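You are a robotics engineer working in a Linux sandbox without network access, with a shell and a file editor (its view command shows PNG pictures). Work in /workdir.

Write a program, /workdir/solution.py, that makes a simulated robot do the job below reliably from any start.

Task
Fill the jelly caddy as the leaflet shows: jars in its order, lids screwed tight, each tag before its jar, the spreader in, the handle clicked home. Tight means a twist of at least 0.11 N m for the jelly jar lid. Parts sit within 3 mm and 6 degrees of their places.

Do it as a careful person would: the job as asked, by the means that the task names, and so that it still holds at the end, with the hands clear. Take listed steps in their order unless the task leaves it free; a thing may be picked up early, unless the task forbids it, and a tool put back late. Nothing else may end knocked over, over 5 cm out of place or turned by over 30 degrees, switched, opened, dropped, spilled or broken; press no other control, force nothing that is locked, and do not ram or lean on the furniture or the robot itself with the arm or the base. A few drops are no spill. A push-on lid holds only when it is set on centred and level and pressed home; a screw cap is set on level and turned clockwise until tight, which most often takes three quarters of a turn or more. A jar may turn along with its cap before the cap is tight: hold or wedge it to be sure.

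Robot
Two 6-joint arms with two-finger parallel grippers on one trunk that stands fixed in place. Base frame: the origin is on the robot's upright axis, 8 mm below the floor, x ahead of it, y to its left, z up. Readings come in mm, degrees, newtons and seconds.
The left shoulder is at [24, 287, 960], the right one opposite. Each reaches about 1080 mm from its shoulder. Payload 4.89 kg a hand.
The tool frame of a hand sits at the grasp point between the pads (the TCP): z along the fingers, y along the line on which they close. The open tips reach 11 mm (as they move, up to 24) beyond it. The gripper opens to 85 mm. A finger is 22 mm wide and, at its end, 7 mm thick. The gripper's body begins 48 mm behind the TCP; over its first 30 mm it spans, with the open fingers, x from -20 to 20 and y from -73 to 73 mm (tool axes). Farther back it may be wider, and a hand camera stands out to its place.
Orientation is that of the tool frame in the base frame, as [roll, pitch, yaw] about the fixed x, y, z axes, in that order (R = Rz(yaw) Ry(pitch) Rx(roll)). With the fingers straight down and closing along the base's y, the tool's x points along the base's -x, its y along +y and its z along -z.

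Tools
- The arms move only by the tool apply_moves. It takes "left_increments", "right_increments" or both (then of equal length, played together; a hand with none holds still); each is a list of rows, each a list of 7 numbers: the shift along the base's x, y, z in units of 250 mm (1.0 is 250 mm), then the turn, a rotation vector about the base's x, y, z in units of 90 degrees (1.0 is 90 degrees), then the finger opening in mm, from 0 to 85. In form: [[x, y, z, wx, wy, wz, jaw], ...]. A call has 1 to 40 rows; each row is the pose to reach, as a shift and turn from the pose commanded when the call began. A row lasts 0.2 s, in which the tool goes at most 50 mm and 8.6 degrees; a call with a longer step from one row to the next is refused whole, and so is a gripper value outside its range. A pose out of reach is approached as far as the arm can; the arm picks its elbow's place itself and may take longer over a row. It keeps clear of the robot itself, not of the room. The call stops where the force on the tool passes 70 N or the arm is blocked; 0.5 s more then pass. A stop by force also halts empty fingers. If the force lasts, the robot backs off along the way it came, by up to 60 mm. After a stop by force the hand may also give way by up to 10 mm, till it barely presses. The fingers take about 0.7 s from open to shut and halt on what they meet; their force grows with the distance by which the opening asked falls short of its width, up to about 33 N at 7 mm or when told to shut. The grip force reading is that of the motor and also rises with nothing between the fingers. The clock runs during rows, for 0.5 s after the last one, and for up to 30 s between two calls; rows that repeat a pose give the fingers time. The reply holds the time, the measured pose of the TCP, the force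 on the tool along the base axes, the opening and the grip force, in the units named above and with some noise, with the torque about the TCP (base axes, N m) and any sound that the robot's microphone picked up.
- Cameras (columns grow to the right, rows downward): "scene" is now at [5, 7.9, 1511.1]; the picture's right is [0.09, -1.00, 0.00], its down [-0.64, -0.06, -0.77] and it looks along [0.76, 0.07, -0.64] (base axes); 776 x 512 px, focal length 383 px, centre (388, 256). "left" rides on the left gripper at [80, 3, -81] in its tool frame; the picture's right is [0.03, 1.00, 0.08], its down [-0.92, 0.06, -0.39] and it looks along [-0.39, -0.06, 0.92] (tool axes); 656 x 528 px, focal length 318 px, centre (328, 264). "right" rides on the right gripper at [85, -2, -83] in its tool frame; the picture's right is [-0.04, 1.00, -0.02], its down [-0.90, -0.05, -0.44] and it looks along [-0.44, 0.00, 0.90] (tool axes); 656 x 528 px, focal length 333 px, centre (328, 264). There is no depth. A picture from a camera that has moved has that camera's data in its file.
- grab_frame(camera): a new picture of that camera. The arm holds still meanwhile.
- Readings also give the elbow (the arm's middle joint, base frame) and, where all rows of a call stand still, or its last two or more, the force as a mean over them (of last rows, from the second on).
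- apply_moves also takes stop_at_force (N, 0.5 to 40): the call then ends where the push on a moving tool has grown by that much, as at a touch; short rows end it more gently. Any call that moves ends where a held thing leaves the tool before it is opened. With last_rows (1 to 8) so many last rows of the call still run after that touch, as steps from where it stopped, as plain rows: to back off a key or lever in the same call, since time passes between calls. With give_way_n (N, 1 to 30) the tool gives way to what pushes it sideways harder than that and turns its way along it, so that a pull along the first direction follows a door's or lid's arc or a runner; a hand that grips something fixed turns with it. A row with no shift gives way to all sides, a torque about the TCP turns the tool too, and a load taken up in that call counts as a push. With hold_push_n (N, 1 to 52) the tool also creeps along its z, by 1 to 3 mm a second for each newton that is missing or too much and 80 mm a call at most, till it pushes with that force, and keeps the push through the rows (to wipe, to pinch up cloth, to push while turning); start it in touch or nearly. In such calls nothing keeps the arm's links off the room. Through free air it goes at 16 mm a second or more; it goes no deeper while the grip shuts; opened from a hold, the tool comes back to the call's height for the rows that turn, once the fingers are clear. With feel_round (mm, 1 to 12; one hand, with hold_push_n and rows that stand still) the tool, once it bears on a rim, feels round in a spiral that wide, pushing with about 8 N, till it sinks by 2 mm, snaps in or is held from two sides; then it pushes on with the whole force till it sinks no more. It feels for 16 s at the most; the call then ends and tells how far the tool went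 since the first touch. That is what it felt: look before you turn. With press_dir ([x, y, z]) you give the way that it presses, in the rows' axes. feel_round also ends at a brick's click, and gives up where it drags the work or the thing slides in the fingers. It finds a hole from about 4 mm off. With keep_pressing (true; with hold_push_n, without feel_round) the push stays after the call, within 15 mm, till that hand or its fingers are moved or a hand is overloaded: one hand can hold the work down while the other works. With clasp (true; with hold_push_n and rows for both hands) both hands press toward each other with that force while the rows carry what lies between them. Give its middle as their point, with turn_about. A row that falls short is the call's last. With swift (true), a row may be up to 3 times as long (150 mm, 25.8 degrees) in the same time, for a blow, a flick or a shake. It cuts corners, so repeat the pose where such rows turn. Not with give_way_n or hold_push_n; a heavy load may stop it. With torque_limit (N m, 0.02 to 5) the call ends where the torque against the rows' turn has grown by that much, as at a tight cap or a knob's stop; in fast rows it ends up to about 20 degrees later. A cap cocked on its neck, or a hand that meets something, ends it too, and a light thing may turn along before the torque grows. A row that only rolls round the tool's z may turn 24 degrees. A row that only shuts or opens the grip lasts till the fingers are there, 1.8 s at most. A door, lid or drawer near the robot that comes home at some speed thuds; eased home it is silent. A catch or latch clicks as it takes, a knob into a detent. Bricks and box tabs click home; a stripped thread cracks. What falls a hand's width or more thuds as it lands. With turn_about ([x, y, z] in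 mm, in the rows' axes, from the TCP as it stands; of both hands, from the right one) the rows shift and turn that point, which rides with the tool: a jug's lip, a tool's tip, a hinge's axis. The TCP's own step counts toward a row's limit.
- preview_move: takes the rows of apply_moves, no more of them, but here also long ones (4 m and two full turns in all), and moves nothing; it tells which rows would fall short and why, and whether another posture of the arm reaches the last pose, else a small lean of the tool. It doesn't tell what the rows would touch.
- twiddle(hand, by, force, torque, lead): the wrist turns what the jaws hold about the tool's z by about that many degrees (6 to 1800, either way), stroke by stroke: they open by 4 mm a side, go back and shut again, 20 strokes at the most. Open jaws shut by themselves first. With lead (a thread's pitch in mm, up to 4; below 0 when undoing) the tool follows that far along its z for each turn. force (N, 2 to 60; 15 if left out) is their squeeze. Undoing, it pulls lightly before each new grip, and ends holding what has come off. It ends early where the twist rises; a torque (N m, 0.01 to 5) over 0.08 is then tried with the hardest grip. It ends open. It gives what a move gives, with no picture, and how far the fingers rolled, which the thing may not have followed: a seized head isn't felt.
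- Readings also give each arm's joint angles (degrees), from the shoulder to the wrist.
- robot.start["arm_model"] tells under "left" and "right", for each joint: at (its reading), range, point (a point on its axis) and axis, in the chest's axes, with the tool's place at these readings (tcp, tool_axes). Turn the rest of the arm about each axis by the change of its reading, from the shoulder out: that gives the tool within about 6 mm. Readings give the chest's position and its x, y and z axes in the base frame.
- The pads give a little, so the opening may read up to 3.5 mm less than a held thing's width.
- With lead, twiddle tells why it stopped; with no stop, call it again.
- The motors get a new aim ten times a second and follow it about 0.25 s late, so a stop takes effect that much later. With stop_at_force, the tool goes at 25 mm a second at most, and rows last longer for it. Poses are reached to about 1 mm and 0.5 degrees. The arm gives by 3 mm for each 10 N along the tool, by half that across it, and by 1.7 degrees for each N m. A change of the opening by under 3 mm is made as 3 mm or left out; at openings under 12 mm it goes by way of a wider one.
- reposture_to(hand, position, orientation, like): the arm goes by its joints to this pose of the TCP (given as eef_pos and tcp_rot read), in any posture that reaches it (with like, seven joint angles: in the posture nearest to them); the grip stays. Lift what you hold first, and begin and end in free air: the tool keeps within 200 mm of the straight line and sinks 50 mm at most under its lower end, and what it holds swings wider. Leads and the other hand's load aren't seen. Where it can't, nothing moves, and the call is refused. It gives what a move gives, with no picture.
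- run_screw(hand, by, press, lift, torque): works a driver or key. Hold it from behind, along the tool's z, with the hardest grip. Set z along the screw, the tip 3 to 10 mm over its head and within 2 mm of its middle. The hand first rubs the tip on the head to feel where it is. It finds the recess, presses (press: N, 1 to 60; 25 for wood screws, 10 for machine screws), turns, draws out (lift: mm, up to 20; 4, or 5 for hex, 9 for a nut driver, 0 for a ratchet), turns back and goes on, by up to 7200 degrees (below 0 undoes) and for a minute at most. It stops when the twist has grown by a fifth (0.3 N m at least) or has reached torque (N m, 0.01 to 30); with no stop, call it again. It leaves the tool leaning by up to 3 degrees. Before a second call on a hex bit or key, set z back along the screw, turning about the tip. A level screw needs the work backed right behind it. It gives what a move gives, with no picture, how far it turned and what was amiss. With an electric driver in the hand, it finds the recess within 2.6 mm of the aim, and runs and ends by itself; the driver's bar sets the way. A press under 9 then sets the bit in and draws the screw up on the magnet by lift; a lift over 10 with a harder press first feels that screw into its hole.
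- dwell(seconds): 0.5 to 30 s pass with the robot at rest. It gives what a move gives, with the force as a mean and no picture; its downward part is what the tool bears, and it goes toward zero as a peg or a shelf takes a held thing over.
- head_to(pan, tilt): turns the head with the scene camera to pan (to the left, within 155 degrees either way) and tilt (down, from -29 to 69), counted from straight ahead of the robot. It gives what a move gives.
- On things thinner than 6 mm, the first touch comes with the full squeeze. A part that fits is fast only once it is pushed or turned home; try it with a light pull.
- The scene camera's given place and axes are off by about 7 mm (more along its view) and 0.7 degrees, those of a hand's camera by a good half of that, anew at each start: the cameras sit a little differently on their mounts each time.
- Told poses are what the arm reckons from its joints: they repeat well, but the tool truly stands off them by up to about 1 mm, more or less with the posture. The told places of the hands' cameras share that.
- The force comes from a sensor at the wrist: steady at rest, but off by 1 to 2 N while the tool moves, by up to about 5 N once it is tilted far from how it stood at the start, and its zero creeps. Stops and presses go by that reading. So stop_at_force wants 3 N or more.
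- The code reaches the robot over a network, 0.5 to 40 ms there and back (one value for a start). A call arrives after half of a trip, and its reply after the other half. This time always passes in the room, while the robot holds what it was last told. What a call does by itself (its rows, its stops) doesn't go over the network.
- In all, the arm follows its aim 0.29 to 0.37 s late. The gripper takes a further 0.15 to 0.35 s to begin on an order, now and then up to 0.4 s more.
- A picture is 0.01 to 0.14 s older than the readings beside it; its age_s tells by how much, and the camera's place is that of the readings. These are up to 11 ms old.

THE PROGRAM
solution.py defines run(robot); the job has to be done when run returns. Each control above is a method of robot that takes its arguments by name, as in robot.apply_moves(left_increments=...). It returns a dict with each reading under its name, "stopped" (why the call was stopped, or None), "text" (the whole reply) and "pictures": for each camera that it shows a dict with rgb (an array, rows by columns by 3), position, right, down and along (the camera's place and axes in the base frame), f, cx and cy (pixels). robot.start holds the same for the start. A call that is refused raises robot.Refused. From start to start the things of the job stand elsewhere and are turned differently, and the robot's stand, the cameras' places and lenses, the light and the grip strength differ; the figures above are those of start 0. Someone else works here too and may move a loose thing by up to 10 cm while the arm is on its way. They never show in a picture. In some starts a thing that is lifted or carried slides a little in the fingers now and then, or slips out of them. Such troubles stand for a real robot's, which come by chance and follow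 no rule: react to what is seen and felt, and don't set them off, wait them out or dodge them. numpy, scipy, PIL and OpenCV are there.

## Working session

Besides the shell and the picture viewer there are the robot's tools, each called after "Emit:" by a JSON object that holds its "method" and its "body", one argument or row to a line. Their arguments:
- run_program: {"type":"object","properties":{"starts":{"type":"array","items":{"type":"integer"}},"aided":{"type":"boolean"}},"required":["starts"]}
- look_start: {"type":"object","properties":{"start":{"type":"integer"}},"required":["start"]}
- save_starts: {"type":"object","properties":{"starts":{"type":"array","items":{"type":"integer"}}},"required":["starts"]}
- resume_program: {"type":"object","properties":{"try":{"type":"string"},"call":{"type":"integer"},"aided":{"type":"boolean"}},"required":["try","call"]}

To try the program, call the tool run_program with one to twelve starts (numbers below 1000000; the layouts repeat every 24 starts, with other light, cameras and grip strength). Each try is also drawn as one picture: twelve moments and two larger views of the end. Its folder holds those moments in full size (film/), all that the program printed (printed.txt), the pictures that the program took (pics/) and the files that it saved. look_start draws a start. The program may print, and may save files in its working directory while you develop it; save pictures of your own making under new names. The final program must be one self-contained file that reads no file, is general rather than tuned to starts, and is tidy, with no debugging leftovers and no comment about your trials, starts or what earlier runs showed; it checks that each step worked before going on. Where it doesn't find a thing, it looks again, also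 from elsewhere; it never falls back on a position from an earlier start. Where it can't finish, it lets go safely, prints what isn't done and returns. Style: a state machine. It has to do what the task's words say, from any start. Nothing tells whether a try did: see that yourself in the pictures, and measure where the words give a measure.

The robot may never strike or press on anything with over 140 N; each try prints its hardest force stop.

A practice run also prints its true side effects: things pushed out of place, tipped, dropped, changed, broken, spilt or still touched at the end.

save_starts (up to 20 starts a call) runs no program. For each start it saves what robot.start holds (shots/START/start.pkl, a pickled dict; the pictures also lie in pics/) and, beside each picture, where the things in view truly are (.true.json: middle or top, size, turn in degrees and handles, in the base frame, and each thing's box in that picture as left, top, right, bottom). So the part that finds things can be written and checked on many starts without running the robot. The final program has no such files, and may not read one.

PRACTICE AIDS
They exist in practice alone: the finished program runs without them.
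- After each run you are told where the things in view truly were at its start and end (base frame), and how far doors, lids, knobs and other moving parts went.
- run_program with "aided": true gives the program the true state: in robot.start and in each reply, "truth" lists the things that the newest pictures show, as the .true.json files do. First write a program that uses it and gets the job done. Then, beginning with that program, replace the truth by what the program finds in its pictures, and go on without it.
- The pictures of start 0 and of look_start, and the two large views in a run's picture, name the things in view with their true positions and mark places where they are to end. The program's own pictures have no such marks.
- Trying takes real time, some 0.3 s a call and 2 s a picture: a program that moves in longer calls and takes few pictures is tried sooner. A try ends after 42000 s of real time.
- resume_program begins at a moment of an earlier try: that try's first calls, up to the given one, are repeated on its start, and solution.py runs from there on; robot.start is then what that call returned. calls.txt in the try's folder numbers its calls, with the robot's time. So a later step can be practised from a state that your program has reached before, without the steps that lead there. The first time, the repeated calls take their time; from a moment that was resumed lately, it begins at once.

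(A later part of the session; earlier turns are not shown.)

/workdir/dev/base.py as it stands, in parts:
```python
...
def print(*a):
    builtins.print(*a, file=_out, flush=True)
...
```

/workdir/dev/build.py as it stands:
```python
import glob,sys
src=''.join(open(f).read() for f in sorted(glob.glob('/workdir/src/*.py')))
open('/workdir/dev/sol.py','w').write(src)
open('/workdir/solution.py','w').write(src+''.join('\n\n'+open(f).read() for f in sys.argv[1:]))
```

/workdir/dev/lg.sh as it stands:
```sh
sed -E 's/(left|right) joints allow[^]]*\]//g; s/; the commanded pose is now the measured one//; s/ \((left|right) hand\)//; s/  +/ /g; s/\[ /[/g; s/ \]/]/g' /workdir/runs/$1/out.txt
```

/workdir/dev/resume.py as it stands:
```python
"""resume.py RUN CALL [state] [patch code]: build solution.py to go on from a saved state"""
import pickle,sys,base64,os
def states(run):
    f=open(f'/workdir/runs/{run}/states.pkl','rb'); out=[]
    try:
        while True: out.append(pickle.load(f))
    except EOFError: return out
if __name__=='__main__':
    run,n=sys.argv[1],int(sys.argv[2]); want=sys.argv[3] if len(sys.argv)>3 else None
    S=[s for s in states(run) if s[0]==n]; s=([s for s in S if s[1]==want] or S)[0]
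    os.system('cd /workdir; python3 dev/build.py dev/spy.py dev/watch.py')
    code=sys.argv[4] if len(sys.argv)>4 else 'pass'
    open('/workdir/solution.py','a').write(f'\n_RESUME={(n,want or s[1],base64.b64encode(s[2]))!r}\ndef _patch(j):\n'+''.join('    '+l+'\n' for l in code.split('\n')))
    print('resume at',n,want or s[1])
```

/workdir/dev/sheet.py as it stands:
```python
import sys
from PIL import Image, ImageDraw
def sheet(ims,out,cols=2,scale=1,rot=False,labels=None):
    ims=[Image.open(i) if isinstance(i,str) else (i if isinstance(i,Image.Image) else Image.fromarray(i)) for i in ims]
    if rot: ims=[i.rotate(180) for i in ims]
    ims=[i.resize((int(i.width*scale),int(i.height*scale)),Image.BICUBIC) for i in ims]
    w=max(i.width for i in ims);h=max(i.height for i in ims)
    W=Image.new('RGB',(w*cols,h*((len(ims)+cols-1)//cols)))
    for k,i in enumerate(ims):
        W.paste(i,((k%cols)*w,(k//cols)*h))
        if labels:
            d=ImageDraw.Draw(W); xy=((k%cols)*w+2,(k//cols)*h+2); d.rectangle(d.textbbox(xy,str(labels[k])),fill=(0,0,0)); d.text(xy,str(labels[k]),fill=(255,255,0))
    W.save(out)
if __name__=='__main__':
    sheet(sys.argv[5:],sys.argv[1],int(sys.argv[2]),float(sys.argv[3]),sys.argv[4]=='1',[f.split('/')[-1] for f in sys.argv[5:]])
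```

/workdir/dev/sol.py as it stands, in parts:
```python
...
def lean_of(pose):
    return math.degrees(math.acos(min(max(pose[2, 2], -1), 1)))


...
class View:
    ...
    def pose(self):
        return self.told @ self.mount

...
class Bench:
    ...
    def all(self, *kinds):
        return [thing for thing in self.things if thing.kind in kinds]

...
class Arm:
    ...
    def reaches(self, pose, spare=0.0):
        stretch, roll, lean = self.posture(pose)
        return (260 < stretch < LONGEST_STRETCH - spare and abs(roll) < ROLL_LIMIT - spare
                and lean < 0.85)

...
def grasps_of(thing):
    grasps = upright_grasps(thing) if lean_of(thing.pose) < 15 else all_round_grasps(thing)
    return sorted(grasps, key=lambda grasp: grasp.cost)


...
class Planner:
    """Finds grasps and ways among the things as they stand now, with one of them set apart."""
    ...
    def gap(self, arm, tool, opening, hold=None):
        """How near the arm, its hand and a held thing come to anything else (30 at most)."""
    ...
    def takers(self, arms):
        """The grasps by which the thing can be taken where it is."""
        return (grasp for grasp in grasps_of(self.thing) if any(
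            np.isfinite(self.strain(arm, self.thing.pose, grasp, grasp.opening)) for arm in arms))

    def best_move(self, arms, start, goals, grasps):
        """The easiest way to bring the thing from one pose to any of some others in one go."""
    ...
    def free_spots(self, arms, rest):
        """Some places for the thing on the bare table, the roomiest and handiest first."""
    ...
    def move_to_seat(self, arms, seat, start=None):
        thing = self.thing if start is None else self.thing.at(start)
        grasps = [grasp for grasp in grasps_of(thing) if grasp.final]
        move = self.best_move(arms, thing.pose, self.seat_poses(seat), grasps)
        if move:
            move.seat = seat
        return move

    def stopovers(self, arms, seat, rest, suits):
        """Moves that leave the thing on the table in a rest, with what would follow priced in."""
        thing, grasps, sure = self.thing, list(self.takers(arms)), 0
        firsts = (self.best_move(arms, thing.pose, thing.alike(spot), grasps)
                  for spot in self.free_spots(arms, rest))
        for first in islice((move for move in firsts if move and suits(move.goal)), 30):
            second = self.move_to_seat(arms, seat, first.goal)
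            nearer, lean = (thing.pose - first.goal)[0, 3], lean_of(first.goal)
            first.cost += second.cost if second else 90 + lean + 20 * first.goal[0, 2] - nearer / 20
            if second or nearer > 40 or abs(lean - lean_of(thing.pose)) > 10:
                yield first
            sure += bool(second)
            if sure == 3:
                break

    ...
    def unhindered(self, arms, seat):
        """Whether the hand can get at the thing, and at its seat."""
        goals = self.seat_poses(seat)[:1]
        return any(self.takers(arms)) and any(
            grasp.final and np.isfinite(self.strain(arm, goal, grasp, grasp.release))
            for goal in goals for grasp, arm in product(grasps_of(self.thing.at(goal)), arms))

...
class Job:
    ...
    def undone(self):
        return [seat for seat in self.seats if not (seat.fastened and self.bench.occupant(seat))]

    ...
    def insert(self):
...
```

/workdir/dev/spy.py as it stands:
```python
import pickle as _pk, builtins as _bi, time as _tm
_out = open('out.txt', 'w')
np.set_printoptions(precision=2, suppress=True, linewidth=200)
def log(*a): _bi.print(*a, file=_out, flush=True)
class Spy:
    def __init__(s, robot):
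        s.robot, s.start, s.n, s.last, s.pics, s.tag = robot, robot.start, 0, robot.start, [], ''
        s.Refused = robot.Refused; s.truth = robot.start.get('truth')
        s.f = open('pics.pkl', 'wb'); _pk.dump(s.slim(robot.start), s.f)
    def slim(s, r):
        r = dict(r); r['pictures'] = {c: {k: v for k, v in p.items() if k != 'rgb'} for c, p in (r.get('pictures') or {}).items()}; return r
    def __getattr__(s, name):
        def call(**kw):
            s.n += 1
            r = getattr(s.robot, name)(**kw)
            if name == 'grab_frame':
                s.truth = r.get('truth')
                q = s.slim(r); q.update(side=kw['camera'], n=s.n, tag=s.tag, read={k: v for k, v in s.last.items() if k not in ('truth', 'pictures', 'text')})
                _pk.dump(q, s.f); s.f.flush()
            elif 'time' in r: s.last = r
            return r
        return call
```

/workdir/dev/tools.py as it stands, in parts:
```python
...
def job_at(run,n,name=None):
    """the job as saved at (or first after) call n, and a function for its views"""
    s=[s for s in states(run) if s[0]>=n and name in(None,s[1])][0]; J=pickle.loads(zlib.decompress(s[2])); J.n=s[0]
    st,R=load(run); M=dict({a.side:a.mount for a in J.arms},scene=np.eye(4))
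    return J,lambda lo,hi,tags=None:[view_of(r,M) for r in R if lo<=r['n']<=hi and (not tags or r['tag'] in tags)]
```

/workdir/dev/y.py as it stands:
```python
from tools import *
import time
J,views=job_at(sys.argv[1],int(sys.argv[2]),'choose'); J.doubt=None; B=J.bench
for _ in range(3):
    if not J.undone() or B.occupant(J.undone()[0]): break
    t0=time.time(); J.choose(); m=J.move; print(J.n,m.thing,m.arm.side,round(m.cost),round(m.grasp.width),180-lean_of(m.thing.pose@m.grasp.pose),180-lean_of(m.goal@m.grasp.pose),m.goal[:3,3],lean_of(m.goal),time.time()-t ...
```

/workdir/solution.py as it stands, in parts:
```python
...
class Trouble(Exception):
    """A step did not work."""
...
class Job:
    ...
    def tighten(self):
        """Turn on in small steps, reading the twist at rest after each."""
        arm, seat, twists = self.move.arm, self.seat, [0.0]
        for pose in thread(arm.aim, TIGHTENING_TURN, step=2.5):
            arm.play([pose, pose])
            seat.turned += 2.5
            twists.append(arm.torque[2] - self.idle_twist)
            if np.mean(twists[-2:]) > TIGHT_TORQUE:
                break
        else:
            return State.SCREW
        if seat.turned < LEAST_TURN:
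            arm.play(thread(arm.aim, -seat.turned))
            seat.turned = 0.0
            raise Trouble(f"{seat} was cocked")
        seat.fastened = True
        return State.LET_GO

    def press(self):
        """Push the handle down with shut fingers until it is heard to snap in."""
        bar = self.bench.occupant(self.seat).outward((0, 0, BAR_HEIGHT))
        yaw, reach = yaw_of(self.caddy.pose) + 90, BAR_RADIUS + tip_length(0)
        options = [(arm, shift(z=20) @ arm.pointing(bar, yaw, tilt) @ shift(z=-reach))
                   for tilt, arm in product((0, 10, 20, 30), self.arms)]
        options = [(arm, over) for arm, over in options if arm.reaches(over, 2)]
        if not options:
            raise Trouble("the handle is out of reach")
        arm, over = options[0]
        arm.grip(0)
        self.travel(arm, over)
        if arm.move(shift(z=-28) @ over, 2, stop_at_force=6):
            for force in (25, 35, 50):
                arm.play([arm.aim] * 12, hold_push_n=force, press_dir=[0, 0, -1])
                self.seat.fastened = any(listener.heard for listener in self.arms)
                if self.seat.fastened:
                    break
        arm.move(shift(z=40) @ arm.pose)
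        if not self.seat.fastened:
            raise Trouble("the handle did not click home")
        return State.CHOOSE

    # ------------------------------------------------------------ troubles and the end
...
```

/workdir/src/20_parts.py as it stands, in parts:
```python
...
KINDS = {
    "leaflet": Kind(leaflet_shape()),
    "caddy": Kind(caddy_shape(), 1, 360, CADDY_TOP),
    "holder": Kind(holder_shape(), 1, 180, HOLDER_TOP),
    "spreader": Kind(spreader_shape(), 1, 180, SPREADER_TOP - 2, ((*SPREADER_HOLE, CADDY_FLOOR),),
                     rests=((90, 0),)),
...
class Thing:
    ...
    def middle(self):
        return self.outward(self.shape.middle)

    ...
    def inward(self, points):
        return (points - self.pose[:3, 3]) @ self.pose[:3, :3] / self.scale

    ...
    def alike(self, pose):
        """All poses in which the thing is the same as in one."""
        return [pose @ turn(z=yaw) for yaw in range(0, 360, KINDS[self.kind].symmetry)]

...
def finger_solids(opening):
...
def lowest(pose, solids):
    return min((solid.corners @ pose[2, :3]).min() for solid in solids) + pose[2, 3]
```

```bash
cd /workdir && bash dev/lg.sh 020_start100 | cut -c1-200 | grep -A34 "^==" | head -90;  python3 dev/resume.py 019_start99 131 survey
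```

```text
== 1216 the handle [706. -1. 763.] right tilt 75 w18 cost 7.9 -> the handle [778. -9. 738.] 1s
 OVERLOOK @1216 t=3232
 1217 r [737.7 -8.5 1052.8] r22 w85.1 F [-0.7 -0.7 1.3] T [0.08 -0.06 0.06] 
 APPROACH @1218 t=3264
 1219 r [614.3 18.1 819.6] r-47 w31.4 F [0.7 0. 2.1] T [0.05 0.25 0.05] 
 fit the handle n=1 0.76 [-1.66 0.02 -0.17 0. -0.04 -0.01]
 GRASP @1220 t=3268
 1221 r [645.6 10.1 769.4] r-49 w31.4 F [-0.2 0.2 2.7] T [0.02 0.19 0.06] 
 1222 r [647.4 10.1 764.4] r-49 w31.4 F [0.9 0.9 2.] T [-0.06 0.29 -0.02] 
 1223 r [647.3 10.2 764.4] r-50 w17.2 F [1.2 0.3 1.9] T [0.01 0.31 0.05] 
 CARRY @1223 t=3275
 1224 r [647.6 10. 792.3] r-50 w17.2 F [0. 0.3 -0.3] T [-0.01 0.11 0.02] 
 1225 r [757. 34.5 957.3] r91 w17.2 F [0.7 1.7 1.9] T [0.05 0.49 -0.21] 
 1226 r [759.9 -7.1 888.8] r102 w17.2 F [0.6 1.2 1.7] T [0.08 0.48 -0.13] 
 ALIGN @1226 t=3289
 fit the caddy n=1 0.40 [0. -0.25 0. -0. 0. 0.12]
!! TROUBLE align 1227 Trouble('the caddy is no longer where it was')
 RECOVER @1227 t=3289
 1228 r [759.9 -7.1 889.1] r102 w17.2 F [1.1 1.2 1.5] T [0.07 0.47 -0.12] 
 CARRY @1228 t=3290
 1229 r [760.5 -6.9 916.8] r102 w17.2 F [1.5 1.2 1.3] T [0.07 0.46 -0.16] 
 1230 r [903.1 -155.2 880.8] r93 w17.2 F [1.2 1.2 1.7] T [0.02 0.5 -0.11] 
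 SET_DOWN @1230 t=3297
 fit the handle n=1 0.77 [-0.08 2.26 0. 0.7 -0.02 1.3]
 1232 r [902.4 -155.1 857.4] r94 w17.2 F [1.2 0.9 1.9] T [0.04 0.53 -0.07] 
 1233 r [903. -154.8 852.5] r93 w17.2 F [0.8 0.9 3.5] T [0.17 0.44 -0.06] stopped in row 12: the force on the tool changed by as much as was asked; the commanded pose now lies on the row's line, as fa
 LET_GO @1233 t=3302
 1234 r [903. -154.9 852.5] r93 w25.7 F [0.9 1.1 2.6] T [0.02 0.46 -0.1] 
 1235 r [840.7 -153.7 870.1] r94 w25.7 F [1. 1. 1.9] T [0.03 0.36 -0.11] 
 fit the handle n=1 0.82 [0.99 -1.98 -0.51 -0.06 -0.26 -1.31]
 => in the handle offers 0 turned 0
 CHOOSE @1236 t=3305
 SURVEY @1236 t=3305
 1237 r [429.8 -700.1 1079.8] r-54 w25.7 F [-0.4 -0.9 0.5] T [0.13 -0.07 0.01] 
 1238 r [536.7 -159. 1024.6] r14 w85.1 F [-0.2 -0.7 -0.3] T [0.09 -0.05 0.01] 
--
== 1294 the handle [919. -157. 797.] right tilt 10 w18 cost 2.2 -> the handle [779. -9. 738.] 1s
 OVERLOOK @1294 t=3430
 1295 l [429.9 699.9 1079.9] r54 w85.1 F [0.1 -0.1 0.1] T [0.05 0.05 0.02] 
 1296 r [812.9 -79. 1025.4] r16 w85.1 F [0.3 -1.2 1.] T [0.16 0.07 0.05] 
 APPROACH @1297 t=3456
 1298 r [905.6 -156.8 924.8] r-80 w30.7 F [0. 0.5 1.4] T [-0.07 0.04 0.02] 
 fit the handle n=1 0.72 [-1.7 0.19 0. -0. 0. -0.05]
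 GRASP @1299 t=3460
 1300 r [916.6 -155.8 865.5] r-80 w30.7 F [-0.2 -0.7 1.1] T [0.1 0. 0.04] 
 1301 r [917.3 -155.8 861.] r-80 w30.7 F [0.8 -0.2 1.1] T [0.01 0.13 0.03] 
 1302 r [917.2 -155.8 861.] r-80 w17.2 F [0.3 0.1 0.9] T [0.01 0.1 0.02] 
 CARRY @1302 t=3467
 1303 r [917.3 -155.7 889.] r-80 w17.2 F [0.1 0.7 -1.] T [-0.1 0.02 0.01] 
 1304 r [776.4 -9. 897.4] r-60 w17.2 F [0.7 -0.6 0.1] T [0.1 0.12 0.04] 
 ALIGN @1304 t=3476
 fit the caddy n=1 0.84 [0. -0.11 -0.34 -0. -0. 0.05]
 1306 l [563.4 -3.2 890.7] r-23 w85.1 F [1.7 -3. 1.1] T [0.27 0.26 0.36] 
 1308 l [429.9 700.1 1079.9] r54 w85.1 F [0.1 -0.4 0.3] T [0.08 0.06 0.05] 
 fit the caddy n=1 0.76 [0.12 -0.09 0.42 0. -0. -0.02]
 fit the handle n=2 0.79 [1.98 -0.74 -0.44 -0.4 0.05 0.1]
 INSERT @1308 t=3489
 1309 r [776.3 -6.8 890.9] r-60 w17.2 F [0.4 -0.4 0.6] T [0.07 0.1 0.05] 
 1310 r [776.7 -6.9 887.1] r-60 w17.2 F [0.4 -0.3 0.7] T [0.05 0.1 0.04] 
 1311 r [776.6 -7.1 884.9] r-60 w17.2 F [0.9 -0.7 0.2] T [0.1 0.14 0.05] 
 1312 r [776.2 -7. 870.2] r-60 w17.2 F [0.3 -1. 2.1] T [0.06 0. 0.03] stopped in row 20: the force on the tool changed by as much as was asked; the commanded pose now lies on the row's line, as far al
 LET_GO @1312 t=3497
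 1313 r [776.2 -7. 870.1] r-60 w26.1 F [0.3 -0.6 1.5] T [0.08 0.06 0.06] 
 1314 r [763.8 -5.4 934.] r-60 w26.4 F [0. 0.6 0.2] T [-0.08 0.03 0.01] 
 fit the handle n=1 0.82 [1.12 -0.09 4.61 0.27 -0.12 0.02]
 => in the handle offers 0 turned 0
 CHOOSE @1315 t=3500
 PRESS @1315 t=3500
 1316 r [763.9 -5.4 934.] r-60 w0.0 F [-0.1 0.3 0.5] T [-0.04 0. 0.01] 
 1317 r [778.9 -8.5 908.] r-151 w0.0 F [-0.2 -1.1 1.3] T [0.15 -0.05 0.02] 
 1318 r [779.1 -8.4 889.5] r-151 w0.0 F [1.3 -0.6 1.2] T [0.05 0.11 0.01] stopped in row 13: the force on the tool changed by as much as was asked; the commanded pose now lies on the row's line, as fa
resume at 131 survey
```

Emit:
{"method": "resume_program", "body": {
  "try": "019_start99",
  "call": 131,
  "aided": true
}}

```text
start 99: the program ran to its end; ended at 929 s after 215 calls; force stops 0; side effects: none; picture: runs/021_start99/film.png
truly, at the start (base frame, mm): jelly caddy middle [743.0, -144.0, 730.0], turned -94.0 degrees; grape jelly jar middle [1030.0, 146.0, 750.0], turned -158.0 degrees; grape tag middle [724.0, -479.0, 742.0], turned -87.0 degrees; cherry jelly jar middle [712.0, 107.0, 750.0], turned 78.0 degrees; cherry tag middle [721.0, -423.0, 742.0], turned -87.0 degrees; peach jelly jar middle [848.0, 112.0, 750.0], turned 40.0 degrees; peach tag middle [685.0, -537.0, 742.0], turned 93.0 degrees; lemon jelly jar middle [713.0, 208.0, 750.0], turned -155.0 degrees; lemon tag middle [682.0, -481.0, 742.0], turned 93.0 degrees; mint jelly jar middle [919.0, 279.0, 750.0], turned -47.0 degrees; mint tag middle [679.0, -425.0, 742.0], turned 93.0 degrees; wooden spreader middle [727.0, -535.0, 769.0], turned 93.0 degrees; jelly jar lid middle [771.0, -633.0, 726.0], turned 51.0 degrees; jelly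 jar lid middle [944.0, -394.0, 726.0], turned 94.0 degrees; jelly jar lid middle [878.0, -450.0, 726.0], turned 148.0 degrees; jelly jar lid middle [1008.0, -146.0, 726.0], turned -70.0 degrees
truly, at the end (base frame, mm): jelly caddy middle [742.0, -143.0, 730.0], turned -94.0 degrees; grape jelly jar middle [1030.0, 146.0, 750.0], turned -158.0 degrees; grape tag middle [665.0, -263.0, 722.0], turned -93.0 degrees; cherry jelly jar middle [712.0, 107.0, 750.0], turned 78.0 degrees; cherry tag middle [709.0, -77.0, 744.0], turned 87.0 degrees; peach jelly jar middle [848.0, 112.0, 750.0], turned 40.0 degrees; peach tag middle [705.0, -141.0, 744.0], turned 86.0 degrees; lemon jelly jar middle [713.0, 208.0, 750.0], turned -155.0 degrees; lemon tag middle [701.0, -204.0, 744.0], turned -94.0 degrees; mint jelly jar middle [919.0, 279.0, 750.0], turned -47.0 degrees; mint tag middle [697.0, -268.0, 744.0], turned -94.0 degrees; wooden spreader middle [727.0, -535.0, 769.0], turned 93.0 degrees; jelly jar lid middle [771.0, -633.0, 726.0], turned 51.0 degrees; jelly jar lid middle [944.0, -394.0, 726.0], turned 94.0 degrees; jelly jar lid middle [878.0, -450.0, 726.0], turned 148.0 degrees; jelly jar lid middle [1008.0, -146.0, 726.0], turned -70.0 degrees
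CHOOSE: no grasp brings the grape tag to its seat
CHOOSE: no grasp brings the grape tag to its seat
CHOOSE: no grasp brings the grape tag to its seat
Not done: the grape tag, the grape jar, the cherry jar, the peach jar, the lemon jar, the mint jar, the grape lid, the cherry lid, the peach lid, the lemon lid, the mint lid, the spreader, the handle
```

```bash
cd /workdir/dev && export OMP_NUM_THREADS=1 && grep -E "^==|TROUBLE" ../runs/021_start99/out.txt; cat > x.py <<'E'
from tools import *
n=[s[0] for s in states('021_start99') if s[1]=='choose'][2]
J,views=job_at('021_start99',n,'choose'); J.doubt=None; B=J.bench
t=[t for t in B.all('tag') if t.flavour=='grape'][0]; print(t.pose, B.table, B.caddy.inward(t.middle))
P=Planner(B,t); G=grasps_of(t); print(len(G)); T=list(P.takers(J.arms)); print(len(T))
for g in T:
    tool=t.pose@g.pose
    print(round(g.width),round(g.cost,1),round(lean_of(tool)),round(lean_of(g.pose)),g.final,[ (a.reaches(tool,2), round(P.gap(a,tool,g.opening),1)) for a in J.arms], round(lowest(tool,finger_solids(round(g.opening)))-B.table,2))
seat=J.undone()[0]; print(P.unhindered(J.arms,seat))
for rest in KINDS['tag'].rests:
    S=P.free_spots(J.arms,rest); F=[P.best_move(J.arms,t.pose,t.alike(s),T) for s in S]; F=[f for f in F if f]
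    print(rest,len(S),len(F))
    for f in F[:30]: print('  ',f.goal[:3,3].round(),f.goal[:3,2].round(1),bool(P.move_to_seat(J.arms,seat,f.goal)))
print([(str(x),x.middle.round()) for x in B.things])
E
python3 x.py 2>&1 | sed 's/np\.\(float64\)\?//g' | cut -c1-900
```

```text
== 189 the mint tag [ 679. -426.  743.] right tilt 0 w5 cost 2.8 -> the mint tag [ 697. -268.  728.] 1s
== 210 the peach tag [ 684. -538.  743.] right tilt 0 w41 cost 5.9 -> the peach tag [ 705. -142.  728.] 1s
!! TROUBLE choose 230 Trouble('no grasp brings the grape tag to its seat')
!! TROUBLE choose 288 Trouble('no grasp brings the grape tag to its seat')
!! TROUBLE choose 345 Trouble('no grasp brings the grape tag to its seat')
[[  -0.05    0.      1.    648.01]
 [  -1.     -0.     -0.05 -262.34]
 [   0.     -1.      0.    722.55]
 [   0.      0.      0.      1.  ]] 720.1445549257636 [125.91 -71.3    2.45]
528
32
41 1.0 180 90 False [(True_, (17.1)), (True_, (17.1))] 3.43
41 1.0 180 90 False [(True_, (9.5)), (True_, (9.5))] 3.43
41 1.0 180 90 False [(True_, (2.7)), (False_, (2.7))] 3.43
41 1.0 180 90 False [(False_, (17.1)), (True_, (17.1))] 3.43
41 1.0 180 90 False [(False_, (9.5)), (True_, (9.5))] 3.43
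41 1.2 165 105 False [(True_, (2.7)), (False_, (2.7))] 0.55
41 1.2 165 75 False [(False_, (2.7)), (True_, (2.7))] 0.55
41 1.2 165 75 False [(False_, (2.7)), (True_, (2.7))] 0.55
41 1.2 165 75 False [(False_, (2.7)), (True_, (2.7))] 0.55
41 1.2 165 75 False [(True_, (2.7)), (True_, (2.7))] 0.55
41 1.2 165 75 False [(True_, (2.7)), (True_, (2.7))] 0.55
41 1.2 165 75 False [(True_, (2.7)), (True_, (2.7))] 0.55
41 2.0 180 90 False [(True_, (10.3)), (True_, (10.3))] 3.43
41 2.0 180 90 False [(True_, (17.1)), (True_, (17.1))] 3.43
41 2.0 180 90 False [(True_, (17.1)), (True_, (17.1))] 3.43
41 2.0 180 90 False [(True_, (12.5)), (True_, (12.5))] 3.43
41 2.0 180 90 False [(False_, (17.1)), (True_, (17.1))] 3.43
41 2.0 180 90 False [(False_, (10.3)), (True_, (10.3))] 3.43
41 2.0 180 90 False [(False_, (17.1)), (True_, (17.1))] 3.43
41 2.0 180 90 False [(False_, (12.5)), (True_, (12.5))] 3.43
41 2.2 165 105 False [(True_, (15.5)), (False_, (15.5))] 3.11
41 2.2 165 105 False [(True_, (8.5)), (False_, (8.5))] 3.11
41 2.2 165 105 False [(True_, (2.9)), (False_, (2.9))] 3.11
41 2.2 165 75 False [(False_, (10.9)), (True_, (10.9))] 3.11
41 2.2 165 75 False [(True_, (10.9)), (True_, (10.9))] 3.11
41 2.7 150 120 False [(True_, (5.5)), (False_, (5.5))] 2.74
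41 2.7 150 60 False [(True_, (11.4)), (True_, (11.4))] 2.74
41 2.7 150 60 False [(True_, (3.0)), (True_, (3.0))] 2.74
41 2.7 150 60 False [(False_, (11.4)), (True_, (11.4))] 2.74
41 2.7 150 60 False [(False_, (3.0)), (True_, (3.0))] 2.74
41 3.7 135 45 False [(False_, (11.7)), (True_, (11.7))] 2.35
41 3.7 135 45 False [(False_, (5.3)), (True_, (5.3))] 2.35
True
(0, 0) 80 0
(90, 0) 80 63
   [805. 221. 723.] [ 1. -0.  0.] False
   [810. 209. 723.] [0.7 0.7 0. ] False
   [822. 204. 723.] [0. 1. 0.] False
   [810. 233. 723.] [ 0.7 -0.7  0. ] False
   [822. 238. 723.] [ 0. -1.  0.] False
   [839. 221. 723.] [-1.  0.  0.] False
   [834. 209. 723.] [-0.7  0.7  0. ] False
   [834. 233. 723.] [-0.7 -0.7  0. ] False
   [770. 221. 723.] [ 1. -0.  0.] False
   [775. 163. 723.] [ 0.7 -0.7  0. ] False
   [775. 209. 723.] [0.7 0.7 0. ] False
   [787. 204. 723.] [0. 1. 0.] False
   [799. 139. 723.] [-0.7  0.7  0. ] False
   [ 962. -252.  723.] [ 0. -1.  0.] False
   [804. 221. 723.] [-1.  0.  0.] False
   [799. 233. 723.] [-0.7 -0.7  0. ] False
   [805. 186. 723.] [ 1. -0.  0.] False
   [810. 198. 723.] [ 0.7 -0.7  0. ] False
   [810. 174. 723.] [0.7 0.7 0. ] False
   [834. 174. 723.] [-0.7  0.7  0. ] False
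   [927. -42. 723.] [ 0. -1.  0.] False
   [839. 186. 723.] [-1.  0.  0.] False
   [927. -76. 723.] [0. 1. 0.] False
   [834. 198. 723.] [-0.7 -0.7  0. ] False
   [ 927. -111.  723.] [0. 1. 0.] False
   [927. 203. 723.] [ 0. -1.  0.] False
   [939. -82. 723.] [-0.7 -0.7  0. ] False
   [ 939. -106.  723.] [-0.7  0.7  0. ] False
   [857.  63. 723.] [ 0. -1.  0.] False
   [939. 163. 723.] [-0.7 -0.7  0. ] False
(0, 90) 80 0
[('the caddy', array([ 743., -144.,  730.])), ('the leaflet', array([1168., -144.,  854.])), ('the holder', array([ 702., -480.,  728.])), ('the spreader', array([ 726., -536.,  769.])), ('the handle', array([ 844., -179.,  784.])), ('the mint jar', array([918., 280., 750.])), ('the lemon jar', array([713., 208., 750.])), ('the cherry jar', array([711., 107., 750.])), ('the grape jar', array([1029.,  147.,  750.])), ('the peach jar', array([848., 112., 750.])), ('the lid', array([ 942., -396.,  726.])), ('the lid', array([ 876., -451.,  726.])), ('the lid', array([975.,  36., 726.])), ('the lid', array([1007., -148.,  726.])), ('the lid', array([ 769., -634.,  726.])), ('the lemon tag', array([ 701., -206.,  745.])), ('the cherry tag', array([709., -78., 745.])), ('the grape tag', array([ 665., -263.,  723.])), ('the mint tag', array([ 697., -269.,  745.])), ('the peach tag', array([ 705
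```

```bash
cd /workdir && export OMP_NUM_THREADS=1 && cat > /tmp/e.py <<'E'
import sys; sys.path.insert(0,'dev'); from ed import *
sub('60','abs(lean - lean_of(thing.pose)) > 10','max(lean, lean_of(thing.pose)) > 10')
E
python3 /tmp/e.py && python3 dev/build.py && python3 dev/y.py 021_start99 230 && python3 dev/resume.py 021_start99 230 choose
```

```text
230 the grape tag left 173 41 2.831646838785673e-06 0.0 [803.83 221.17 722.55] 90.0 12.977102041244507
230 the grape tag left 16 34 44.99999999999997 45.0 [ 647.01 -180.65  740.74] 90.0 13.0725257396698
230 the grape tag right 8 5 59.999999999999986 29.999975099563102 [713.5  -14.77 727.99] 4.156395999553031e-05 0.43721723556518555
resume at 230 choose
```

```bash
cd /workdir && head -3 runs/021_start99/calls.txt | cut -c1-150; sed -n 228,232p runs/021_start99/calls.txt | cut -c1-150; grep "CHOOSE @230" runs/021_start99/out.txt
```

```text
1 2.3 s apply_moves
2 7.6 s apply_moves
3 8.7 s head_to
228 610.6 s apply_moves
229 612.7 s apply_moves
230 612.7 s grab_frame
231 632.0 s apply_moves
232 636.9 s apply_moves
  CHOOSE @230 t=613
```

Emit:
{"method": "resume_program", "body": {
  "try": "021_start99",
  "call": 230,
  "aided": true
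}}

```text
start 99: the program ran to its end; ended at 2046 s after 535 calls; force stops 0; side effects: none; picture: runs/022_start99/film.png
truly, at the start (base frame, mm): jelly caddy middle [743.0, -144.0, 730.0], turned -94.0 degrees; grape jelly jar middle [1030.0, 146.0, 750.0], turned -158.0 degrees; grape tag middle [724.0, -479.0, 742.0], turned -87.0 degrees; cherry jelly jar middle [712.0, 107.0, 750.0], turned 78.0 degrees; cherry tag middle [721.0, -423.0, 742.0], turned -87.0 degrees; peach jelly jar middle [848.0, 112.0, 750.0], turned 40.0 degrees; peach tag middle [685.0, -537.0, 742.0], turned 93.0 degrees; lemon jelly jar middle [713.0, 208.0, 750.0], turned -155.0 degrees; lemon tag middle [682.0, -481.0, 742.0], turned 93.0 degrees; mint jelly jar middle [919.0, 279.0, 750.0], turned -47.0 degrees; mint tag middle [679.0, -425.0, 742.0], turned 93.0 degrees; wooden spreader middle [727.0, -535.0, 769.0], turned 93.0 degrees; jelly jar lid middle [771.0, -633.0, 726.0], turned 51.0 degrees; jelly jar lid middle [944.0, -394.0, 726.0], turned 94.0 degrees; jelly jar lid middle [878.0, -450.0, 726.0], turned 148.0 degrees; jelly jar lid middle [1008.0, -146.0, 726.0], turned -70.0 degrees
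truly, at the end (base frame, mm): jelly caddy middle [743.0, -142.0, 730.0], turned -94.0 degrees; grape jelly jar middle [755.0, -15.0, 757.0], turned -97.0 degrees; grape tag middle [714.0, -12.0, 744.0], turned -94.0 degrees; cherry jelly jar middle [750.0, -79.0, 757.0], turned 24.0 degrees; cherry tag middle [710.0, -76.0, 744.0], turned 86.0 degrees; peach jelly jar middle [746.0, -142.0, 757.0], turned -37.0 degrees; peach tag middle [706.0, -140.0, 744.0], turned 86.0 degrees; lemon jelly jar middle [742.0, -206.0, 757.0], turned 144.0 degrees; lemon tag middle [702.0, -203.0, 744.0], turned -94.0 degrees; mint jelly jar middle [737.0, -270.0, 757.0], turned -156.0 degrees; mint tag middle [697.0, -267.0, 744.0], turned -94.0 degrees; wooden spreader middle [776.0, -241.0, 770.0], turned -94.0 degrees; jelly jar lid middle [742.0, -206.0, 785.0], turned 50.0 degrees; jelly jar lid middle [750.0, -79.0, 785.0], turned 100.0 degrees; jelly jar lid middle [737.0, -270.0, 785.0], turned 151.0 degrees; jelly jar lid middle [746.0, -142.0, 785.0], turned 85.0 degrees
GRASP: the fingers missed the lid
The caddy is filled.
```

```bash
cd /workdir && bash dev/lg.sh 022_start99 | grep -E "^==|=> in|TROUBLE|END" | cut -c1-160
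```

```text
== 230 the grape tag [665. -263. 723.] left tilt 90 w41 cost 172.9 -> stopover [804. 221. 723.] 15s
 => in the grape tag offers 0 turned 0
== 247 the grape tag [787. 221. 723.] left tilt 90 w34 cost 15.8 -> stopover [647. -181. 741.] 14s
 => in the grape tag offers 0 turned 0
== 263 the grape tag [647. -164. 741.] right tilt 30 w5 cost 8.5 -> the grape tag [713. -15. 728.] 0s
 => in the grape tag offers 0 turned 0
== 284 the cherry jar [711. 107. 750.] right tilt 0 w43 cost 1.4 -> the cherry jar [750. -81. 728.] 4s
 => in the cherry jar offers 0 turned 0
== 304 the lemon jar [713. 208. 750.] right tilt 10 w43 cost 1.7 -> the lemon jar [741. -208. 728.] 3s
 => in the lemon jar offers 0 turned 0
== 325 the peach jar [848. 112. 750.] left tilt 0 w43 cost 3.5 -> the peach jar [746. -145. 728.] 2s
 => in the peach jar offers 0 turned 0
== 346 the mint jar [918. 280. 750.] left tilt 20 w43 cost 4.4 -> the mint jar [737. -270. 728.] 1s
 => in the mint jar offers 0 turned 0
== 367 the grape jar [1029. 147. 750.] left tilt 50 w43 cost 10.7 -> the grape jar [755. -15. 728.] 0s
 => in the grape jar offers 0 turned 0
== 387 the lid [876. -451. 726.] right tilt 0 w40 cost 2.5 -> the mint lid [736. -270. 784.] 2s
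 => in the lid offers 0 turned 303
== 423 the lid [769. -634. 726.] right tilt 0 w40 cost 2.5 -> the lemon lid [741. -208. 784.] 2s
 => in the lid offers 0 turned 308
== 459 the lid [942. -396. 726.] right tilt 0 w40 cost 2.7 -> the cherry lid [749. -80. 784.] 2s
 => in the lid offers 0 turned 301
== 493 the lid [975. 36. 726.] left tilt 20 w40 cost 5.6 -> stopover [717. 151. 720.] 4s
 => in the lid offers 0 turned 0
== 509 the lid [717. 151. 726.] left tilt 0 w40 cost 2.4 -> the grape lid [754. -17. 784.] 2s
 => in the lid offers 0 turned 301
== 541 the lid [1007. -148. 726.] right tilt 20 w40 cost 6.2 -> stopover [717. 151. 720.] 2s
!! TROUBLE grasp 550 Trouble('the fingers missed the lid')
== 611 the lid [1008. -57. 726.] right tilt 30 w40 cost 9.3 -> stopover [717. 151. 720.] 2s
 => in the lid offers 0 turned 0
== 627 the lid [717. 151. 726.] right tilt 0 w40 cost 2.6 -> the peach lid [745. -144. 784.] 1s
 => in the lid offers 0 turned 300
== 660 the spreader [727. -536. 769.] right tilt 0 w5 cost 2.5 -> the spreader [776. -242. 728.] 1s
 => in the spreader offers 0 turned 0
== 681 the handle [845. -180. 784.] right tilt 0 w17 cost 1.9 -> the handle [743. -144. 728.] 3s
 => in the handle offers 0 turned 0
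END 765 troubles 3 cpu 155
```

```bash
cd /workdir && export OMP_NUM_THREADS=1 && cat > /tmp/e.py <<'E'
import sys; sys.path.insert(0,'dev'); from ed import *
sub('70','''            raise Trouble(f"{seat} was cocked")
''','''            raise Trouble(f"{seat} was cocked")
        print(f"Tightened {seat} to {np.mean(twists[-2:]):.2f} N m.")
''')
sub('70','''            raise Trouble("the handle did not click home")
''','''            raise Trouble("the handle did not click home")
        print("The handle clicked home.")
''')
E
python3 /tmp/e.py && python3 dev/build.py && awk 'length>100{print FILENAME": "FNR}' solution.py; grep -nE "Spy|_RESUME|pickle|open\(|truth|imwrite" solution.py; wc -l solution.py; md5sum solution.py; cp solution.py dev/final_a.py
```

```text
2149 solution.py
40dcfb9d05fe7a3a873f5f49d8cf2c46  solution.py
```

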